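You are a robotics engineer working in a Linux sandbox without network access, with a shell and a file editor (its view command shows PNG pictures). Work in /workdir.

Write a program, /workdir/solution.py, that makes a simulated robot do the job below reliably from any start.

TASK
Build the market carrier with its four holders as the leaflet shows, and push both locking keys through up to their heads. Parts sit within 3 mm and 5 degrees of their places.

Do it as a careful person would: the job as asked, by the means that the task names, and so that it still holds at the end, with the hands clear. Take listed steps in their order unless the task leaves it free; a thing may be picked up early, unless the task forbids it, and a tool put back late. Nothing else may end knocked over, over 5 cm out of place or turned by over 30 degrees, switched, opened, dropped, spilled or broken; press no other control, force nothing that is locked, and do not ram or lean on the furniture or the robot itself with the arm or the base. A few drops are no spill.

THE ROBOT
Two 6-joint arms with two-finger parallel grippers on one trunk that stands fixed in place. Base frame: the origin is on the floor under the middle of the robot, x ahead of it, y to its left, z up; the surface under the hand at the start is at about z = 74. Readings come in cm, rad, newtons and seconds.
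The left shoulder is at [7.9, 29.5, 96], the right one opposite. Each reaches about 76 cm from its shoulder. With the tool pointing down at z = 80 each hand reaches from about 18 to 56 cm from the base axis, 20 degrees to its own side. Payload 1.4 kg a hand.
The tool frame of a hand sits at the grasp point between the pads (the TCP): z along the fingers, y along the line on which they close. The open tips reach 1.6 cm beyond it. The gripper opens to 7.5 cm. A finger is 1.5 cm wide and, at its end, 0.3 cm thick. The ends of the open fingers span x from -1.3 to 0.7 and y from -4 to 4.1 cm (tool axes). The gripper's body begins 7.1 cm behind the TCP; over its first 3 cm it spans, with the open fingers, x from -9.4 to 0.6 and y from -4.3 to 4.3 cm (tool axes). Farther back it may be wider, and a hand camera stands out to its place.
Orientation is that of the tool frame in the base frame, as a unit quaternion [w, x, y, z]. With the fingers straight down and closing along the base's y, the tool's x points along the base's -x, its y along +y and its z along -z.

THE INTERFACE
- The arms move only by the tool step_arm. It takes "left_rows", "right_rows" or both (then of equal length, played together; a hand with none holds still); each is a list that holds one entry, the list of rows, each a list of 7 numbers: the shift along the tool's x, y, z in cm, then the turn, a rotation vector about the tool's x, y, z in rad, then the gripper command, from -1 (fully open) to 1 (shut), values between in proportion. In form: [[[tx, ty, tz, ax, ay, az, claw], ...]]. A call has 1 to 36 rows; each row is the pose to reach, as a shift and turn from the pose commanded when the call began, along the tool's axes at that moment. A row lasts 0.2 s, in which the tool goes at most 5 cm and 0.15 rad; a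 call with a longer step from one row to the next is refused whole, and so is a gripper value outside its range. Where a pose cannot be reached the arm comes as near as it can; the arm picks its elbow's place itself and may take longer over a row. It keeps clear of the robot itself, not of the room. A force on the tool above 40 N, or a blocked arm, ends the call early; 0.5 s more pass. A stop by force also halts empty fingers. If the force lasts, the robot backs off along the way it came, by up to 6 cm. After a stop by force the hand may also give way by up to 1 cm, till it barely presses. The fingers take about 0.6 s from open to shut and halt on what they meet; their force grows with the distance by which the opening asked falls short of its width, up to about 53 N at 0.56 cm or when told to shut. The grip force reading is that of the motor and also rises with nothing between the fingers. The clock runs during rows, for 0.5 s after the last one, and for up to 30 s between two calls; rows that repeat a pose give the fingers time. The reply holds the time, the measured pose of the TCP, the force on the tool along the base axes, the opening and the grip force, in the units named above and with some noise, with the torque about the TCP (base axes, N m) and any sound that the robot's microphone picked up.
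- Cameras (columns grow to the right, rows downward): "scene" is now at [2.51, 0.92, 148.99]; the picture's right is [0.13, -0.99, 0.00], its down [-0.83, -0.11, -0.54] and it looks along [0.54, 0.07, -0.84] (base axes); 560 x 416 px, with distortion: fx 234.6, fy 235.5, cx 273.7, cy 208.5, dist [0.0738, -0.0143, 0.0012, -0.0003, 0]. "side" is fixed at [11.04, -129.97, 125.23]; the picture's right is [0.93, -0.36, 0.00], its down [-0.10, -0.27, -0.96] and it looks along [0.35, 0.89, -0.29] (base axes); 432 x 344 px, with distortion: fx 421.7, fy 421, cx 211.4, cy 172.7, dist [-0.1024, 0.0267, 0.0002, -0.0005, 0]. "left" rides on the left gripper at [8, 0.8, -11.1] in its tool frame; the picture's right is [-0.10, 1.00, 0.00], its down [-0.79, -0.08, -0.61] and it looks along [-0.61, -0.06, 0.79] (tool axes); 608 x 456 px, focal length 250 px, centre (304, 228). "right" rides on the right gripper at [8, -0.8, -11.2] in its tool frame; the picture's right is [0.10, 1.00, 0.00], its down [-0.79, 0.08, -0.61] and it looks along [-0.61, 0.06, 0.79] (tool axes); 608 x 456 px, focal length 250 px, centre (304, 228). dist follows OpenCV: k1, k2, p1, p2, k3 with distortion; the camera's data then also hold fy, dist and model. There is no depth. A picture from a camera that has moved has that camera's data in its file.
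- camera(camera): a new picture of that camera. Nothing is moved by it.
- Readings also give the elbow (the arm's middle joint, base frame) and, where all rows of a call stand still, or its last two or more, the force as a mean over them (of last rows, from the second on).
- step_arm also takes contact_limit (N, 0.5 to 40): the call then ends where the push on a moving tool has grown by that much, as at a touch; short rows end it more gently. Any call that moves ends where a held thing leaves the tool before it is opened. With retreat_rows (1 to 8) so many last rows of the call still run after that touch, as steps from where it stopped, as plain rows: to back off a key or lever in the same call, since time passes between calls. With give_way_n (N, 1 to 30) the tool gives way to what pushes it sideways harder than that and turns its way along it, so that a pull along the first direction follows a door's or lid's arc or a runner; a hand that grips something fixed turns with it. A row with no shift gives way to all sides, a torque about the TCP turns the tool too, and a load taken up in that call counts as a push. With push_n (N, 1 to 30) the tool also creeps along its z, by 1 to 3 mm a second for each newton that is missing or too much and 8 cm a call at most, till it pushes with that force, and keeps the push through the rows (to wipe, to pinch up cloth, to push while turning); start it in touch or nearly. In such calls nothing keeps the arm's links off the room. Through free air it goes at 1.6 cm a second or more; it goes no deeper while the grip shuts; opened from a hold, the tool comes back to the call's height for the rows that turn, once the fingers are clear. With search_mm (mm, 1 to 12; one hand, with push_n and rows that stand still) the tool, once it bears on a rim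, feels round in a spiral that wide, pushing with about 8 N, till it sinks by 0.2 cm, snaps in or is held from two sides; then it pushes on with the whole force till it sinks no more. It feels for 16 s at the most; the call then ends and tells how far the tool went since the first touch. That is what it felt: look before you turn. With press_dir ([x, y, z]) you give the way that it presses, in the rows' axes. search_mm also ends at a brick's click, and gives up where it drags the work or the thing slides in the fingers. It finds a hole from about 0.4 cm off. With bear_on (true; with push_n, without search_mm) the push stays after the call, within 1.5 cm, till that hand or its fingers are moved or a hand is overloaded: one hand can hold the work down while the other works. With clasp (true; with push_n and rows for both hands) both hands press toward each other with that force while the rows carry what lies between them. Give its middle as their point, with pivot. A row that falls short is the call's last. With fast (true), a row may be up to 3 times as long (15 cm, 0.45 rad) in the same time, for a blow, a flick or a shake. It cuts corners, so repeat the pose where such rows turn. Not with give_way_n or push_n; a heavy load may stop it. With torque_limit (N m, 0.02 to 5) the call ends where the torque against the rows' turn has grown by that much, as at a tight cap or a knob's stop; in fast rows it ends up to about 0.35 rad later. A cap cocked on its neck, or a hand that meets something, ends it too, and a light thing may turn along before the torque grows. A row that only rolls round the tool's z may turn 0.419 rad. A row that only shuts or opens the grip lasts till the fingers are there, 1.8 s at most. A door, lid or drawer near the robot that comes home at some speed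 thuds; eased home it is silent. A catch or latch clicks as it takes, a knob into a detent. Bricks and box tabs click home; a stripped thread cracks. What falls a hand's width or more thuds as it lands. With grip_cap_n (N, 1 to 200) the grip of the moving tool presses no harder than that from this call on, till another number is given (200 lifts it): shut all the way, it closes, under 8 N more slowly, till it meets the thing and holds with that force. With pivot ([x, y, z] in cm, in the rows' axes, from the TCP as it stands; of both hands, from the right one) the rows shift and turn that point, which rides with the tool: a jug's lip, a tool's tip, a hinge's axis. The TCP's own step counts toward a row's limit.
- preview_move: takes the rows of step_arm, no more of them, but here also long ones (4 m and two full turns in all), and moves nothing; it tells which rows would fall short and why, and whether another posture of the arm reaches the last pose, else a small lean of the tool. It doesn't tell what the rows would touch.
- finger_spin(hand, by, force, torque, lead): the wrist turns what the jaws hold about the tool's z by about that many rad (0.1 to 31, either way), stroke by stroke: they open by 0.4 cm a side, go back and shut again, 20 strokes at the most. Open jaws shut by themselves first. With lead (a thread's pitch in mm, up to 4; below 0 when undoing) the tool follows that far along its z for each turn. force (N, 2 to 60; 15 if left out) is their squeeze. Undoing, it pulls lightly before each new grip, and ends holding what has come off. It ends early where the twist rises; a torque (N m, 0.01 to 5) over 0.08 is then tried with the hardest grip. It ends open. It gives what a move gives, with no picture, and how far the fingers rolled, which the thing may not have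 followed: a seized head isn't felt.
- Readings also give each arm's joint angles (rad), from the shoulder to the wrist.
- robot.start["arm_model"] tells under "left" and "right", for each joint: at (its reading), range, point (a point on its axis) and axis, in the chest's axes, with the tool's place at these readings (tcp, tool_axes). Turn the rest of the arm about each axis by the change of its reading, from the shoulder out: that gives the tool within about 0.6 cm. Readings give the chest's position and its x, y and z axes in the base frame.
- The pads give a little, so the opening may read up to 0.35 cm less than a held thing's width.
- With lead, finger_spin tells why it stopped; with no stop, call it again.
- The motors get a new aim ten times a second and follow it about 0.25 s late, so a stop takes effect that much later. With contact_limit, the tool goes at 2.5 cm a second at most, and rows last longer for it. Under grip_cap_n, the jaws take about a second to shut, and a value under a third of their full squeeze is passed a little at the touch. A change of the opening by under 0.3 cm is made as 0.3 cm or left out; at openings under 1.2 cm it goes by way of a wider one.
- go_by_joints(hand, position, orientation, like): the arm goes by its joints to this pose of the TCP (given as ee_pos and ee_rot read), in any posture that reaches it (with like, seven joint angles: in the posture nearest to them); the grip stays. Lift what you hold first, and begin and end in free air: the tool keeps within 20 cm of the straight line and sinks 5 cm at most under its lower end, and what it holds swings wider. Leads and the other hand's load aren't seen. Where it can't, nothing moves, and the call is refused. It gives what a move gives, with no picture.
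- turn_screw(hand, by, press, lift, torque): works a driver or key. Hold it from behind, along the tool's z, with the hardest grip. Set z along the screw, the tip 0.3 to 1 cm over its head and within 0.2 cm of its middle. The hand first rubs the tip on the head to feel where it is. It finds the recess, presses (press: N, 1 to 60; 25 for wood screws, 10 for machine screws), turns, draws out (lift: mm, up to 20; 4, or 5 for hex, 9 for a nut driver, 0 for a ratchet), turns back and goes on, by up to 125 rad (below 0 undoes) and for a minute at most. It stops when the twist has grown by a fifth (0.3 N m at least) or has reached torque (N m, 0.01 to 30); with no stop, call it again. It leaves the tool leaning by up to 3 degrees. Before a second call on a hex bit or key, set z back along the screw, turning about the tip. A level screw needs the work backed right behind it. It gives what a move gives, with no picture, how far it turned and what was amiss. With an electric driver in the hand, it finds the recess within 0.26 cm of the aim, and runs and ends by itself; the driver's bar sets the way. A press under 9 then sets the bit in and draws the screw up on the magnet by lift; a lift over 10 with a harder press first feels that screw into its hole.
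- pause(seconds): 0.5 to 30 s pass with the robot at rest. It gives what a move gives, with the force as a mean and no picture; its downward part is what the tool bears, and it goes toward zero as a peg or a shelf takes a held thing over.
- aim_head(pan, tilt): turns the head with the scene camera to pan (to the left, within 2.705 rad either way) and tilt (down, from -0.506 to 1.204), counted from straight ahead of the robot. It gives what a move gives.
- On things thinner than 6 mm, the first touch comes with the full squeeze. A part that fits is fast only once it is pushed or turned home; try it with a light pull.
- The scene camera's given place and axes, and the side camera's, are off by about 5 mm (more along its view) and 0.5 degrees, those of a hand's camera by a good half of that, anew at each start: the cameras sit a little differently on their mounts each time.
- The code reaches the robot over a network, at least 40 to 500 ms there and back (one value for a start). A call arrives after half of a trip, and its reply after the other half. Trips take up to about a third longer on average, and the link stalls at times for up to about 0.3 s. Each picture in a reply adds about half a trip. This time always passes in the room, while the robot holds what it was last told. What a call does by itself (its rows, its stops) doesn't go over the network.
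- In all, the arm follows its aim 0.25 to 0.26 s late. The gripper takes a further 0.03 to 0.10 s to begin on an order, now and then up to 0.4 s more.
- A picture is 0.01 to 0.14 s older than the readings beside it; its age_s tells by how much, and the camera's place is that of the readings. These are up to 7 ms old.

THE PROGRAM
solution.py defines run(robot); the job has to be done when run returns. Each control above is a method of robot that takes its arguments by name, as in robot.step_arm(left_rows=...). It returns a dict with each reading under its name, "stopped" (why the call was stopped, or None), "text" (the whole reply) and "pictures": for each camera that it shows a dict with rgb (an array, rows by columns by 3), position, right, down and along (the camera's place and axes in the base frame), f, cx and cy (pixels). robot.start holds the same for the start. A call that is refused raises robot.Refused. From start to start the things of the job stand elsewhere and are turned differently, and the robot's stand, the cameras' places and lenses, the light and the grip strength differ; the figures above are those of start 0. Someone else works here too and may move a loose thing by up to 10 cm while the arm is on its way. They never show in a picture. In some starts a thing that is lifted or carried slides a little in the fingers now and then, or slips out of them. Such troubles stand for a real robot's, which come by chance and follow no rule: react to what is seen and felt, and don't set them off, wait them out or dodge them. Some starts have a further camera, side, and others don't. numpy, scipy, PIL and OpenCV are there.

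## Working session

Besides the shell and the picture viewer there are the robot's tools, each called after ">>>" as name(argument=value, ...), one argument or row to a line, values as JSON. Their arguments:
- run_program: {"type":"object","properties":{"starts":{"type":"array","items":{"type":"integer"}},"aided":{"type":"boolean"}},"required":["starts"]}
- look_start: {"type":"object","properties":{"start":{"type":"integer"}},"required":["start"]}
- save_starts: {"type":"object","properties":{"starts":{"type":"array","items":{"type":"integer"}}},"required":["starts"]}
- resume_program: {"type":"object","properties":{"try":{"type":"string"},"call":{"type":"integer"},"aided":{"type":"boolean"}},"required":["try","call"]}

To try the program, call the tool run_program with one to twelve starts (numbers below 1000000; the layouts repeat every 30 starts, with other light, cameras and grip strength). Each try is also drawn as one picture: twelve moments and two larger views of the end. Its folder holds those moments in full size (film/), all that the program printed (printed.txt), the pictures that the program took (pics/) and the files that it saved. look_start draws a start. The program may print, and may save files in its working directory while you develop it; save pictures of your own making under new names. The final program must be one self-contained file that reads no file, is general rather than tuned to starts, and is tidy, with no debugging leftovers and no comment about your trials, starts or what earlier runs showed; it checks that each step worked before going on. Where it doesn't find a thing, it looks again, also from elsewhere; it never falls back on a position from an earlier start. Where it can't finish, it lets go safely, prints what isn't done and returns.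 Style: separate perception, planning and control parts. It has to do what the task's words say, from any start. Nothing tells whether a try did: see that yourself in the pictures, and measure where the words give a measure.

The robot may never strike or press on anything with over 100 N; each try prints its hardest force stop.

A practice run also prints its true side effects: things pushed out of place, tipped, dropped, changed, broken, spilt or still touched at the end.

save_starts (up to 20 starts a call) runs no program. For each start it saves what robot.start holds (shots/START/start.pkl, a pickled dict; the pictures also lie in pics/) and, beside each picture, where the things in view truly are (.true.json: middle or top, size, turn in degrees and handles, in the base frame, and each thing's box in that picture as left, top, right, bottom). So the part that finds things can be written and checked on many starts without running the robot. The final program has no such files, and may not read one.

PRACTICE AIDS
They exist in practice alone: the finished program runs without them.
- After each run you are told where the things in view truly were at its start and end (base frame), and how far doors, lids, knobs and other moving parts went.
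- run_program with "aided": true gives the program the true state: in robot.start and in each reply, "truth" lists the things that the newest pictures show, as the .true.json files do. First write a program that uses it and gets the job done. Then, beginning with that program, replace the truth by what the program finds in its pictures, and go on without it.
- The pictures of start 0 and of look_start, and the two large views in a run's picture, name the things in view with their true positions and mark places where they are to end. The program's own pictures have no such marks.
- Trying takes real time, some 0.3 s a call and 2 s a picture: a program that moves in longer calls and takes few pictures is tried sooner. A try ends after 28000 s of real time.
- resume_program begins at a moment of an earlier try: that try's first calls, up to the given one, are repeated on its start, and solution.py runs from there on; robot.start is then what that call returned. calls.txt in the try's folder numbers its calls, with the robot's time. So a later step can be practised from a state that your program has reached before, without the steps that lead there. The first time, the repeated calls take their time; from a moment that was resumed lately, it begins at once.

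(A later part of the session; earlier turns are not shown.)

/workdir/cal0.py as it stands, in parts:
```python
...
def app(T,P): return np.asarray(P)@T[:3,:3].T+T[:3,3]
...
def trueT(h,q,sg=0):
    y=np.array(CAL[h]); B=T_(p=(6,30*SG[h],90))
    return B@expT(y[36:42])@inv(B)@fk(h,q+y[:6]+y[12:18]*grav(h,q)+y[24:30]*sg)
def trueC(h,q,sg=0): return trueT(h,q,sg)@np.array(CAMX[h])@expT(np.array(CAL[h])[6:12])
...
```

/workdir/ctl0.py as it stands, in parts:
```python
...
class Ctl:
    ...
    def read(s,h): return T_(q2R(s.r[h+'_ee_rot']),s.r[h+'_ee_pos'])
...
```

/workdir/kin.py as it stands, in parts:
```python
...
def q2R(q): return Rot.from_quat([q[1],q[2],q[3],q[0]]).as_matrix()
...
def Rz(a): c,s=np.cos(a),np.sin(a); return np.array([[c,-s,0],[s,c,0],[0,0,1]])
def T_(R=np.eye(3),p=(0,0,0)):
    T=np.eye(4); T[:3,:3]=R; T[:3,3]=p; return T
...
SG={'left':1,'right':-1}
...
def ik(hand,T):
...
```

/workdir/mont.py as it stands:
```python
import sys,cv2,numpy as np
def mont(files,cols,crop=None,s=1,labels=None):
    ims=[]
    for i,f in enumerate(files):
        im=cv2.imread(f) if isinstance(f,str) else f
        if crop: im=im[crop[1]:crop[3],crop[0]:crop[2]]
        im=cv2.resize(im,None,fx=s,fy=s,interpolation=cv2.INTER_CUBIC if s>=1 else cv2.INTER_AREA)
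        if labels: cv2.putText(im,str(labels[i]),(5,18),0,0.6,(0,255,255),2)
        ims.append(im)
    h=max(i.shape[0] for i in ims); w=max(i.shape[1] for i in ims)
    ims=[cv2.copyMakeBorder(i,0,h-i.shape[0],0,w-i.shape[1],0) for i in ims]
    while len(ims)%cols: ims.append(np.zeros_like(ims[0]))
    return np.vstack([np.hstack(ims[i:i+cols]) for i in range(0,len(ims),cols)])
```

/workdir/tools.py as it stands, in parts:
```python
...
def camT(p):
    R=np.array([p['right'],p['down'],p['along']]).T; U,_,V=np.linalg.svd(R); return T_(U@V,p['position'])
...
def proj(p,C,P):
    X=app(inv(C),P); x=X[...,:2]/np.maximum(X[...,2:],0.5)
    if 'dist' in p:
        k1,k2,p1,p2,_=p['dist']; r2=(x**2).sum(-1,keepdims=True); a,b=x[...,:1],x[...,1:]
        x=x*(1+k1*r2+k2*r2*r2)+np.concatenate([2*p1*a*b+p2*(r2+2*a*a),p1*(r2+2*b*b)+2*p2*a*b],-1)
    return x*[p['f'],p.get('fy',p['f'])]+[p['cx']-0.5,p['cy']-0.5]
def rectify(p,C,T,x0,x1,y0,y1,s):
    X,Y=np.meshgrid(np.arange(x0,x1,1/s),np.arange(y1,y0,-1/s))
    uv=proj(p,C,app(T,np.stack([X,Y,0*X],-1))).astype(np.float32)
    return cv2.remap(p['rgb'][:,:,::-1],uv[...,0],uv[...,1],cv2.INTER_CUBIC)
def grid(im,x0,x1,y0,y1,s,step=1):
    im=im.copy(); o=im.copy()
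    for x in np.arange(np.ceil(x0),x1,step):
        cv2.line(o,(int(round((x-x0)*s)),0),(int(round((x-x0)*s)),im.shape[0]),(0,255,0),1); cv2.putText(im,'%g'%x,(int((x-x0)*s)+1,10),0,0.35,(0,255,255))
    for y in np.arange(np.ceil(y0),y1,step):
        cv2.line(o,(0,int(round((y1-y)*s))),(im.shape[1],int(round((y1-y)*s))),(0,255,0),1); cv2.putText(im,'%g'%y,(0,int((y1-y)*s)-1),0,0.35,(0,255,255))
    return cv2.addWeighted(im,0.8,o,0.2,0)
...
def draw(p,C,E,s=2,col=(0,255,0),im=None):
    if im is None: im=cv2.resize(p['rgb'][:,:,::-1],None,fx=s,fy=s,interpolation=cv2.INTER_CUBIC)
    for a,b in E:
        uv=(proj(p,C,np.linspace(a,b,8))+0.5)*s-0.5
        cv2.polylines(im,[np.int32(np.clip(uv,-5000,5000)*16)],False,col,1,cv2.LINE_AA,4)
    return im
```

```bash
cd /workdir; cat > gr.py <<'E'
from ed import *
exec(open('cal0.py').read())
from scipy.spatial import ConvexHull
L=pickle.load(open('runs/006_start2/log.pkl','rb'))
def hull_edges(V):
    V=np.array(V,float); H=ConvexHull(V); E=[]
    for i,(s,nb) in enumerate(zip(H.simplices,H.neighbors)):
        for k in range(3):
            if nb[k]>i and H.equations[i,:3]@H.equations[nb[k],:3]<0.999: E.append((V[s[(k+1)%3]],V[s[(k+2)%3]]))
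    return E
def box(x0,x1,y0,y1,z0,z1): return [(x,y,z) for x in(x0,x1) for y in(y0,y1) for z in(z0,z1)]
exec(open('grmodel.py').read())
def qof(l,h): return ik(h,T_(q2R(l['r'][h+'_ee_rot']),l['r'][h+'_ee_pos']))
def over(i,h,s,half=None):
    l=L[i]; p=l['pic']; T=trueT(h,qof(l,h)); C=trueC(l['cam'],qof(l,l['cam'])) if l['cam'] in SG else camT(p)
    E=[(app(T,a),app(T,b)) for V in hand(l['r'][h+'_finger_gap']) for a,b in hull_edges(V)]
    im=cv2.resize(np.uint8(255*(p['rgb'][:,:,::-1]/255.)**0.55),None,fx=s,fy=s,interpolation=cv2.INTER_CUBIC)
    o=draw(p,C,E,s,im=im.copy()); im=cv2.addWeighted(im,.5,o,.5,0)
    if half:
        u,v=np.int32(proj(p,C,app(T,(-2,0,-8)))*s); im=im[max(0,v-half):v+half,max(0,u-half):u+half]
    return im
if __name__=='__main__':
    cv2.imwrite('v/a.png',mont([over(54,'right',4,330),over(66,'right',4,330),over(55,'right',2)[300:,200:1100],over(58,'right',2)[300:,200:1100]],2))
E
cat > grmodel.py <<'E'
def hand(g):
    S=[]
    for s in(-1,1):
        f=[(-1.0,0,1.6),(0.4,0,1.6),(-1.0,0.3,1.6),(0.4,0.3,1.6),(0.8,0,-6),(0.8,2.5,-6),(-5,0,-6),(-5,2.5,-6)]
        S.append([(x,s*(y+g/2),z) for x,y,z in f])
    S.append(box(-9.4,0.6,-4.3,4.3,-10.1,-7.1))
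    S.append([(-4.4+2.9*np.cos(a),2.9*np.sin(a),z) for a in np.arange(8)*np.pi/4 for z in(-10,-19)])
    S.append(box(7.9,10.3,-1.8,1.8,-13.5,-11))
    return S
E
python3 gr.py
```

```text
(no output)
```

View /workdir/v/a.png

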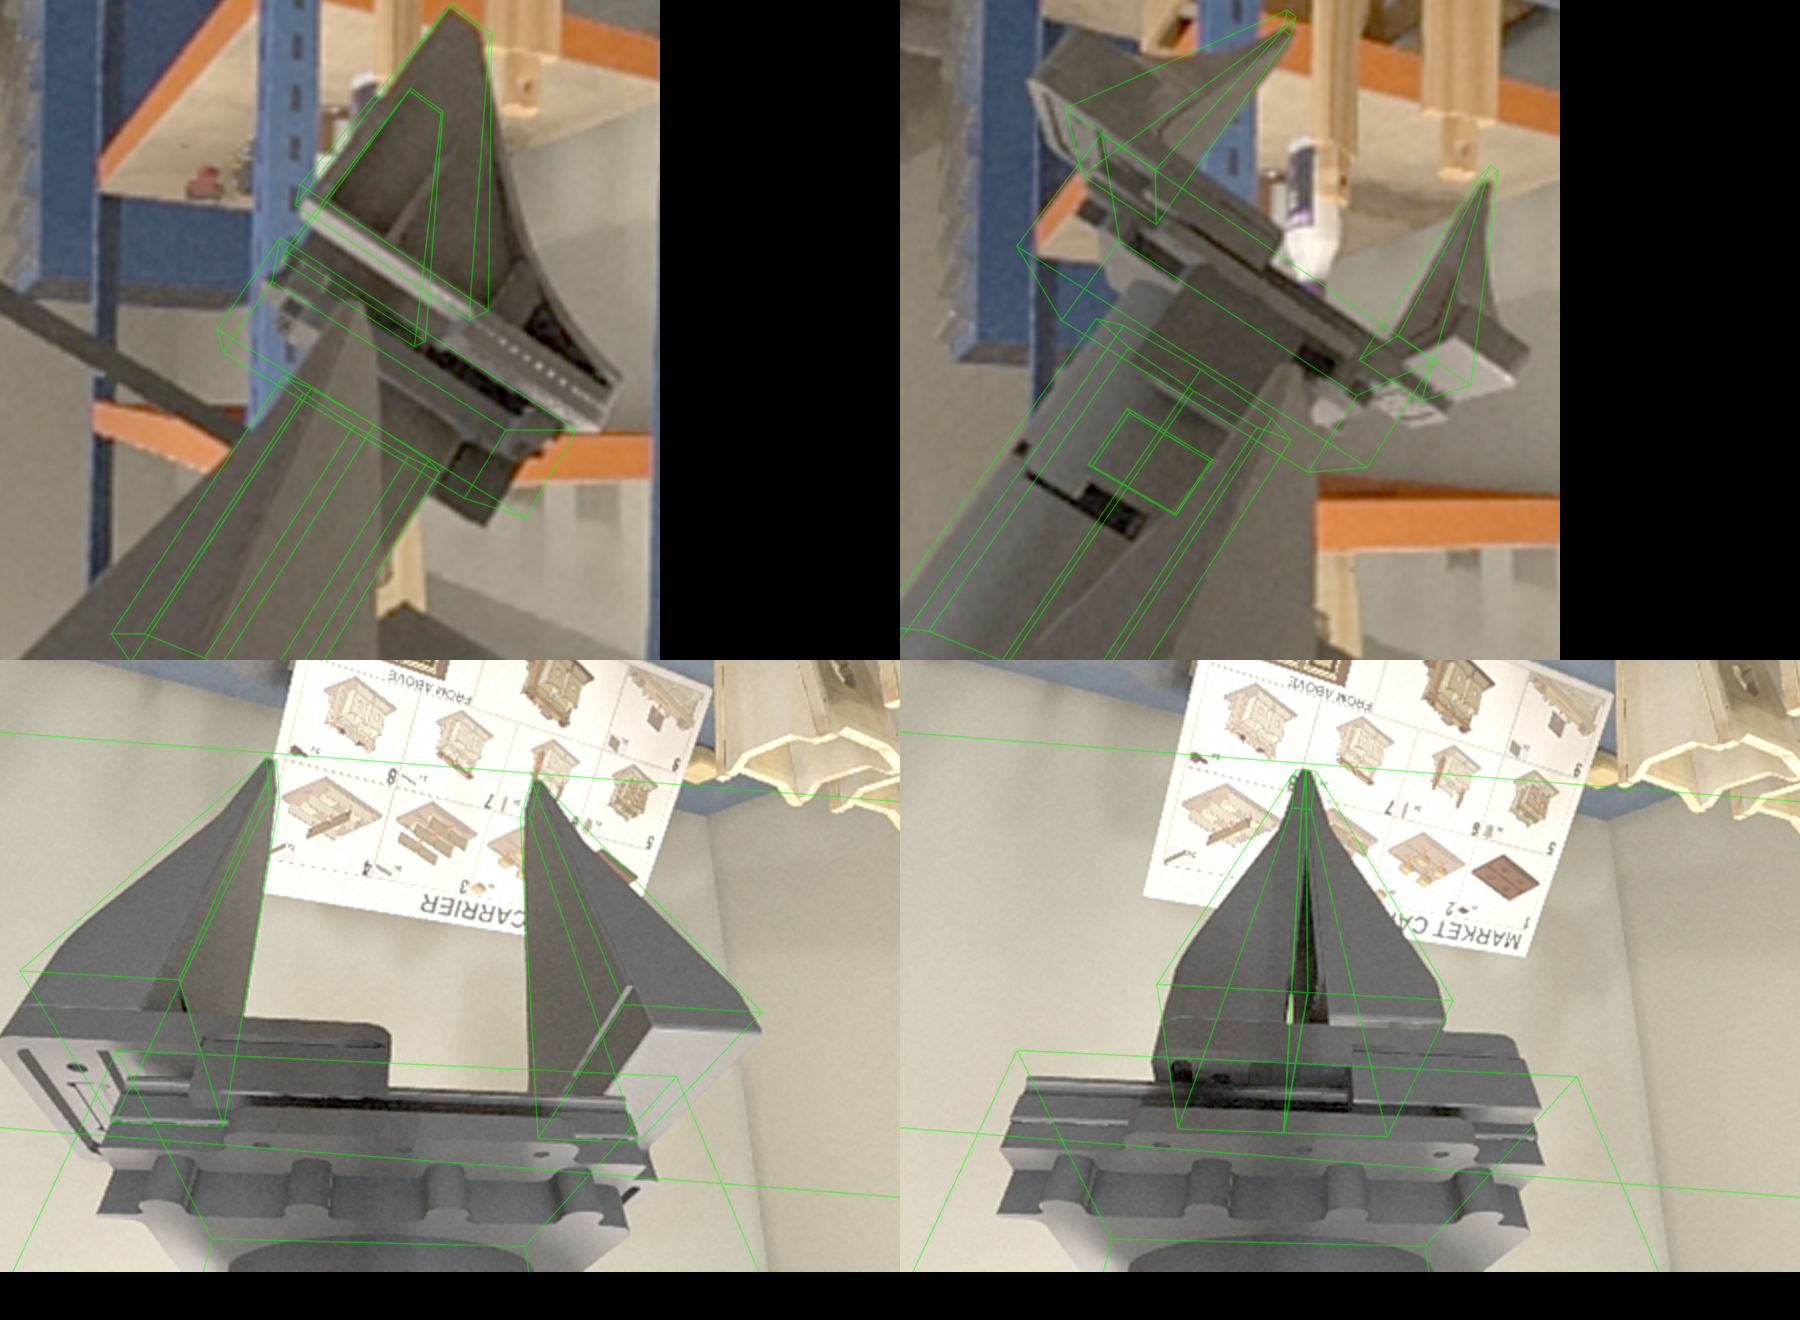

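```bash
cd /workdir; mkdir -p src; cat > src/a_geometry.py <<'E'
"""Builds the market carrier from its kit with two arms and their cameras.

Lengths are in cm and angles in rad. Poses are 4 x 4 matrices in the base frame.
The sections are: geometry, the arm's model, the parts' shapes, perception, planning,
control, and the job itself.
"""
import itertools

import cv2
import numpy as np
from scipy.spatial import ConvexHull
from scipy.spatial.transform import Rotation

# ======================================================================================
# Geometry
# ======================================================================================

EYE = np.eye(4)
UP = np.array([0.0, 0.0, 1.0])


def pose(rot=None, pos=(0, 0, 0)):
    out = np.eye(4)
    if rot is not None:
        out[:3, :3] = rot
    out[:3, 3] = pos
    return out


def shift(x=0.0, y=0.0, z=0.0):
    return pose(pos=(x, y, z))


def turn(axis, angle, pos=(0, 0, 0)):
    """Pose(s) at pos, turned by angle about coordinate axis 0, 1 or 2."""
    angle = np.asarray(angle, float)
    out = np.zeros(angle.shape + (4, 4))
    i, j = (axis + 1) % 3, (axis + 2) % 3
    out[..., axis, axis] = out[..., 3, 3] = 1
    out[..., i, i] = out[..., j, j] = np.cos(angle)
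    out[..., j, i] = np.sin(angle)
    out[..., i, j] = -out[..., j, i]
    out[..., :3, 3] = pos
    return out


def inverse(T):
    out = np.zeros_like(T)
    out[..., :3, :3] = np.swapaxes(T[..., :3, :3], -1, -2)
    out[..., :3, 3] = -(out[..., :3, :3] @ T[..., :3, 3:])[..., 0]
    out[..., 3, 3] = 1
    return out


def apply(T, points):
    """Points (n, 3) moved by one pose or by each of a stack of poses."""
    points = np.asarray(points, float)
    if points.ndim == 1:
        return T[..., :3, :3] @ points + T[..., :3, 3]
    return points @ np.swapaxes(T[..., :3, :3], -1, -2) + T[..., None, :3, 3]


def from_vector(v):
    """Pose from a shift and a rotation vector."""
    return pose(cv2.Rodrigues(np.asarray(v[3:6], float))[0], v[:3])


def to_vector(T):
    return np.r_[T[:3, 3], Rotation.from_matrix(T[:3, :3]).as_rotvec()]


def separation(A, B):
    """Distance and angle between two poses."""
    v = to_vector(inverse(A) @ B)
    return np.linalg.norm(v[:3]), np.linalg.norm(v[3:])


def blend(A, B, t):
    return A @ from_vector(t * to_vector(inverse(A) @ B))


def adjoint(T):
    """Maps a small motion given in the axes of T to the outer frame."""
    out = np.zeros((6, 6))
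    out[:3, :3] = out[3:, 3:] = T[:3, :3]
    out[:3, 3:] = np.cross(T[:3, 3], T[:3, :3], axisb=0, axisc=0)
    return out


def unit(v):
    v = np.asarray(v, float)
    return v / (np.linalg.norm(v, axis=-1, keepdims=True) + 1e-12)


def heading(T):
    return np.arctan2(T[1, 0], T[0, 0])


def wrap(angle, period=2 * np.pi):
    return (angle + period / 2) % period - period / 2


E
cat > src/b_arm.py <<'E'
# ======================================================================================
# The arm's model
# ======================================================================================

SIDE = {"left": 1, "right": -1}
OTHER = {"left": "right", "right": "left"}
Q_LOW = np.array([-2.583, -1.536, 0.40, -1.536, 0.035, -2.059])
Q_HIGH = np.array([3.019, 2.059, 3.054, 1.536, 3.107, 2.059])
FULL_GAP = 7.5
TOOL_DOWN = pose(np.diag([-1.0, 1.0, -1.0]))


def link_poses(side, q):
    """Nominal poses of upper arm, forearm, wrist and tool for joint angles (..., 6)."""
    q = np.asarray(q, float)
    upper = turn(2, -side * q[..., 0], (6, 30 * side, 96)) @ turn(1, q[..., 1], (2, 0, 0))
    fore = upper @ turn(1, q[..., 2], (0, 0, 26.4))
    wrist = fore @ turn(1, q[..., 3], (-6, 0, 24.5))
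    tool = (wrist @ turn(0, -side * (q[..., 4] - np.pi / 2), (0, 0, 7.4))
            @ turn(2, -side * q[..., 5]) @ shift(4.4, 0, 16.65))
    return upper, fore, wrist, tool


def joint_angles(side, T):
    """Nominal joint angles for tool poses (..., 4, 4); NaN where out of reach."""
    w = apply(T, (-4.4, 0, -16.65)) - (6, 30 * side, 96)
    azimuth = np.arctan2(w[..., 1], w[..., 0])
    local = turn(2, -azimuth) @ T
    pitch = (np.arctan2(local[..., 0, 2], local[..., 2, 2]) + 0.5) % (2 * np.pi) - 0.5
    swing = np.arcsin(np.clip(-local[..., 1, 2], -1, 1))
    out = np.hypot(w[..., 0], w[..., 1]) - 2 - 7.4 * np.sin(pitch)
    up = w[..., 2] - 7.4 * np.cos(pitch)
    a, b, crank = 26.4, np.hypot(24.5, 6), np.arctan2(6, 24.5)
    cosine = (out ** 2 + up ** 2 - a * a - b * b) / (2 * a * b)
    bend = np.arccos(np.where(np.abs(cosine) <= 1, cosine, np.nan))
    shoulder = np.arctan2(out, up) - np.arctan2(b * np.sin(bend), a + b * np.cos(bend))
    rest = turn(0, -swing) @ turn(1, -pitch) @ local
    roll = np.arctan2(rest[..., 1, 0], rest[..., 0, 0])
    return np.stack([-side * azimuth, shoulder, bend + crank, pitch - shoulder - bend - crank,
                     np.pi / 2 - side * swing, -side * roll], -1)


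def limit_margin(q):
    """How far the joints are from their nearest end; negative where out of reach."""
    return np.nan_to_num(np.minimum(q - Q_LOW, Q_HIGH - q).min(-1), nan=-1.0)


def gravity_torques(q):
    """Approximate torques (N m) that the arm's weight puts on its joints."""
    pitch = q[..., 1] + q[..., 2] + q[..., 3]
    swing = q[..., 4] - np.pi / 2
    wrist = (0.95 + 0.45 * np.cos(swing)) * np.sin(pitch)
    elbow = wrist + 4.6 * np.sin(q[..., 1] + q[..., 2] - 0.27)
    shoulder = elbow + 8.0 * np.sin(q[..., 1])
    zero = np.zeros_like(pitch)
    return np.stack([zero, shoulder, elbow, wrist, 0.45 * np.sin(swing) * np.cos(pitch), zero], -1)


class ArmModel:
    """Where an arm truly is for given motor angles.

    The errors are the place of its foot, the joints' zeros, their sag under load, their
    play, and the camera's seat on the hand. Perception estimates them as the work goes on.
    """

    FOOT, ZERO, SAG, PLAY, SEAT = (slice(i, i + 6) for i in range(0, 30, 6))
    SPREAD = np.r_[0.7, 0.7, 0.5, 0.012, 0.016, 0.003,
                   0.015, 0.015, 0.015, 0.03, 0.035, 0.06,
                   1e-6, 0.002, 0.002, 0.012, 0.015, 1e-6,
                   [0.0012] * 6,
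                   0.25, 0.25, 0.25, 0.004, 0.004, 0.004]

    def __init__(self, hand, camera_seat):
        self.side = SIDE[hand]
        self.nominal_seat = camera_seat
        self.errors = np.zeros(30)
        self.errors[self.PLAY] = -0.0012

    def foot(self, errors):
        at = shift(6, 30 * self.side, 90)
        return at @ from_vector(errors[self.FOOT]) @ inverse(at)

    def bend(self, q, errors):
        return errors[self.ZERO] + errors[self.SAG] * gravity_torques(q)

    def links(self, q, drive=0.0, errors=None):
        """True link poses; drive is the sign of each joint's last motion."""
        errors = self.errors if errors is None else errors
        foot = self.foot(errors)
        true_q = q + self.bend(q, errors) + errors[self.PLAY] * drive
        return [foot @ T for T in link_poses(self.side, true_q)]

    def tool(self, q, drive=0.0, errors=None):
        return self.links(q, drive, errors)[3]

    def seat(self, errors=None):
        """The camera's pose in the tool frame."""
        errors = self.errors if errors is None else errors
        return self.nominal_seat @ from_vector(errors[self.SEAT])

    def solve(self, T):
        """Motor angles that put the tool truly at T."""
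        q = joint_angles(self.side, inverse(self.foot(self.errors)) @ T)
        return q - self.bend(q, self.errors)


def finger_spheres():
    """Spheres (x, y, z, radius) that fill the +y finger, with its pad at y = 0."""
    out = []
    for z, back, thick in [(1.42, -0.9, 0.36), (1.0, -1.1, 0.42), (0.5, -1.35, 0.5),
                           (-0.1, -1.7, 0.66), (-0.9, -2.2, 0.9), (-1.9, -2.8, 1.3),
                           (-3.1, -3.8, 1.8), (-4.5, -5.6, 2.3), (-6.1, -8.9, 2.6)]:
        radius = thick / 2
        first, last = 0.65 - radius, back + radius - 0.1
        for x in np.linspace(first, last, int((first - last) / max(1.3 * radius, 0.4)) + 2):
            out.append((x, radius, z, radius))
    return np.array(out)


FINGER = finger_spheres()
PALM = np.array([(x, y, -8.3, 1.7) for x in (-0.9, -3.2, -5.6, -7.9) for y in (-3.2, -1.1, 1.1, 3.2)]
                + [(-4.4, 0, z, 3.3) for z in (-11.5, -14, -16.5)]
                + [(-7.3, y, -10.6, 1.7) for y in (-1.5, 1.5)]
                + [(x, 0, -12.0, 1.0) for x in (0, 1.6, 3.2, 4.8, 6.4)]
                + [(8.9, 0, -12.2, 2.4)])
LIMB_SPHERES = [np.array([(0, 0, z, 4.6) for z in (12, 17, 22)] + [(0, 0, 26.4, 5.6)]),
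                np.array([(-6, 0, z, 3.7) for z in (2, 6, 10, 14, 18, 21)] + [(-6, 0, 24.5, 4.8)]),
                np.array([(0, 0, 7.4, 3.7), (-6.5, 0, 7.4, 4.2), (-4, 0, 3, 4.0)])]


def hand_spheres(gap):
    """Spheres of the hand in the tool frame, the fingers first."""
    finger = FINGER + (0, gap / 2, 0, 0)
    return np.vstack([finger, finger * (1, -1, 1, 1), PALM])


E
cat > chk.py <<'E'
from tools import proj,camT,mont,pickle,cv2,np
exec(open('src/a_geometry.py').read()); exec(open('src/b_arm.py').read())
L=pickle.load(open('runs/006_start2/log.pkl','rb'))
x,X=pickle.load(open('cal2.pkl','rb'))
M={}
for k,h in enumerate(SIDE):
    y=x[3+49*k:][:49]; m=ArmModel(h,X[h]); m.errors=np.r_[y[36:42],y[:6],y[12:18],y[24:30],y[6:12]]; M[h]=m
def qq(l,h): a=l['r'][h+'_joint angles']; return np.array([a[0],a[1],*a[3:]])
ims=[]
for i,s,crop in [(56,3,(60,20,300,230)),(68,3,(60,20,300,230)),(0,1.6,(60,20,500,416))]:
    l=L[i]; p=l['pic']; C=camT(p); im=cv2.resize(np.uint8(255*(p['rgb'][:,:,::-1]/255.)**0.6),None,fx=s,fy=s,interpolation=cv2.INTER_CUBIC)
    for h in (['right'] if i else SIDE):
        Ts=M[h].links(qq(l,h))
        for T,S in zip(Ts,LIMB_SPHERES+[hand_spheres(l['r'][h+'_finger_gap'])]):
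            P=apply(T,S[:,:3]); uv=proj(p,C,P); z=apply(inverse(C),P)[:,2]
            for a,r in zip(uv,S[:,3]/z*p['f']): cv2.circle(im,np.int32((a+.5)*s),int(r*s),(0,255,0),1)
    for z in(86,90):
        uv=proj(p,C,np.array([(14,-42,z),(14,42,z),(-14,42,z),(-14,-42,z)])); cv2.polylines(im,[np.int32(uv*s)],True,(0,0,255))
    c=np.int32(np.array(crop)*s); ims.append(im[c[1]:c[3],c[0]:c[2]])
cv2.imwrite('v/a.png',mont(ims,3))
q=np.random.uniform(Q_LOW,Q_HIGH,(1000,6))*.5+.5*np.array([0,.3,1.6,.5,1.5,0]); print(np.nanmedian(np.abs(M['left'].solve(M['left'].tool(q))-q),0))
E
python3 chk.py
```

```text
[0. 0. 0. 0. 0. 0.]
```

View /workdir/v/a.png

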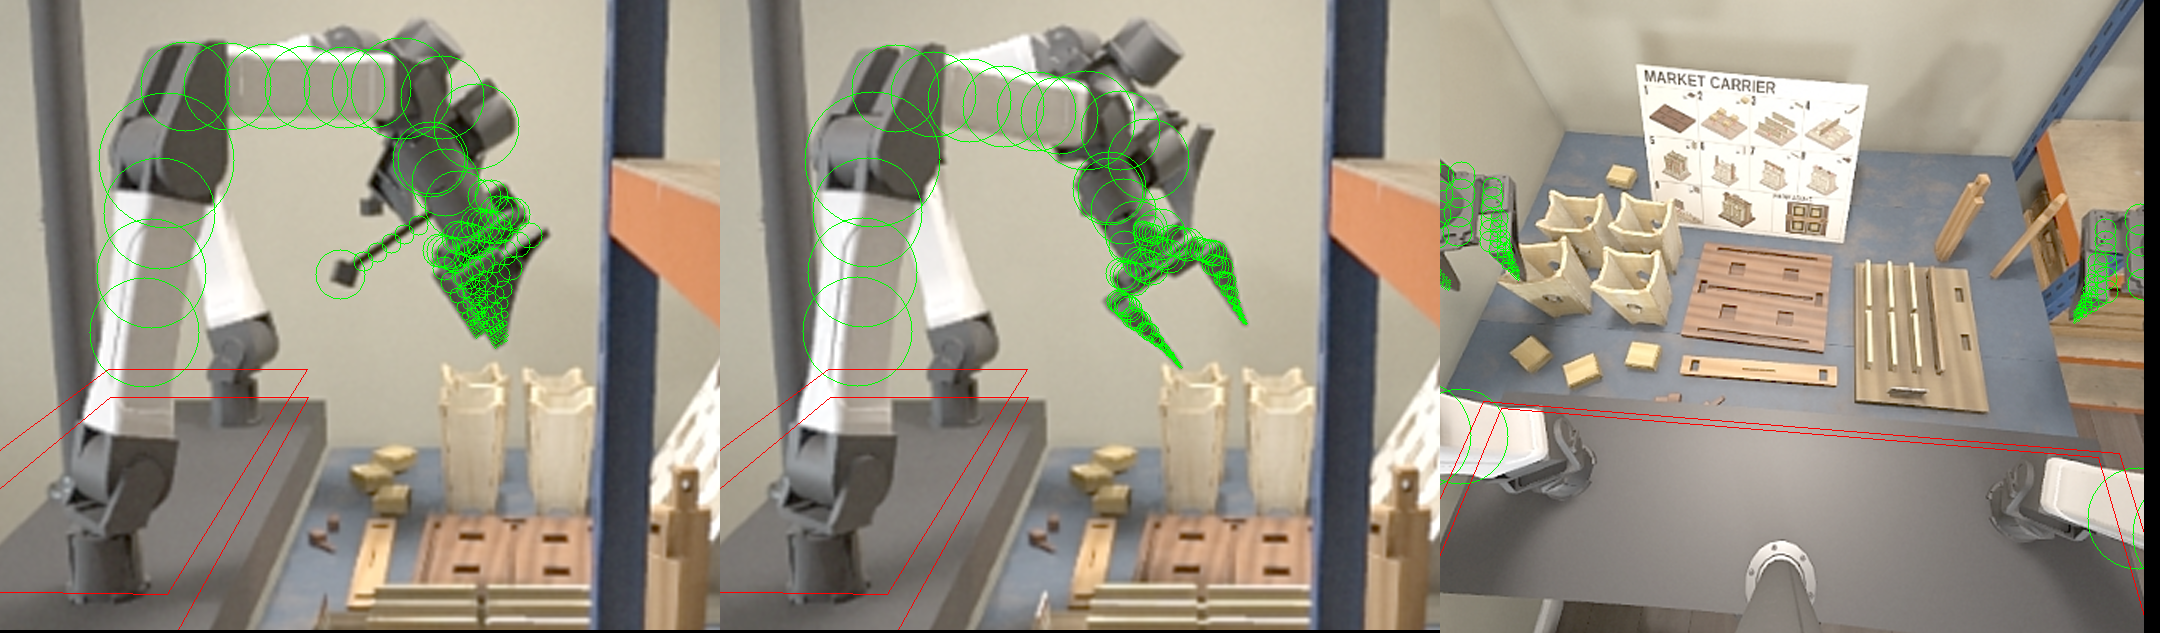

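```bash
cd /workdir; cat > room.py <<'E'
from tools import *
import json,glob
def ray(p,u,v,C=None):
    C=camT(p) if C is None else C
    K=np.array([[p['f'],0,p['cx']-.5],[0,p.get('fy',p['f']),p['cy']-.5],[0,0,1]])
    x=cv2.undistortPoints(np.array([[[u,v]]],float),K,np.array(p.get('dist',[0.]*5)))[0,0]
    return C[:3,3],C[:3,:3]@np.r_[x,1]
def hit(p,u,v,k,val,C=None):
    o,d=ray(p,u,v,C); return o+d*(val-o[k])/d[k]
if __name__=='__main__':
    L=pickle.load(open('runs/006_start2/log.pkl','rb'))
    p=L[56]['pic']
    for z in (85,85.5,86): print(z,hit(p,60+326/3,20+402/3,2,z),hit(p,60+180/3,20+628/3,2,z),hit(L[0]['pic'],60+(1800-1440)/1.6,20+418/1.6,2,z))
    print(hit(p,60+326/3,20+447/3,0,16.5))
    ims=[]
    for s in [3,9,14,12,20,26]:
        p=pickle.load(open(f'shots/{s}/start.pkl','rb'))['pictures']['scene']
        ims.append(grid(rectify(p,camT(p),T_(Rz(-np.pi/2),(0,0,74)),-80,80,10,110,3.4),-80,80,10,110,3.4,10))
    cv2.imwrite('v/a.png',mont(ims,3))
E
python3 room.py
```

```text
85 [16.278 43.861 85.   ] [ 13.459 -36.794  85.   ] [15.71  -1.252 85.   ]
85.5 [16.532 41.698 85.5  ] [ 13.748 -37.953  85.5  ] [15.601 -1.239 85.5  ]
86 [16.786 39.535 86.   ] [ 14.037 -39.113  86.   ] [15.493 -1.225 86.   ]
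[16.5   40.521 79.302]
```

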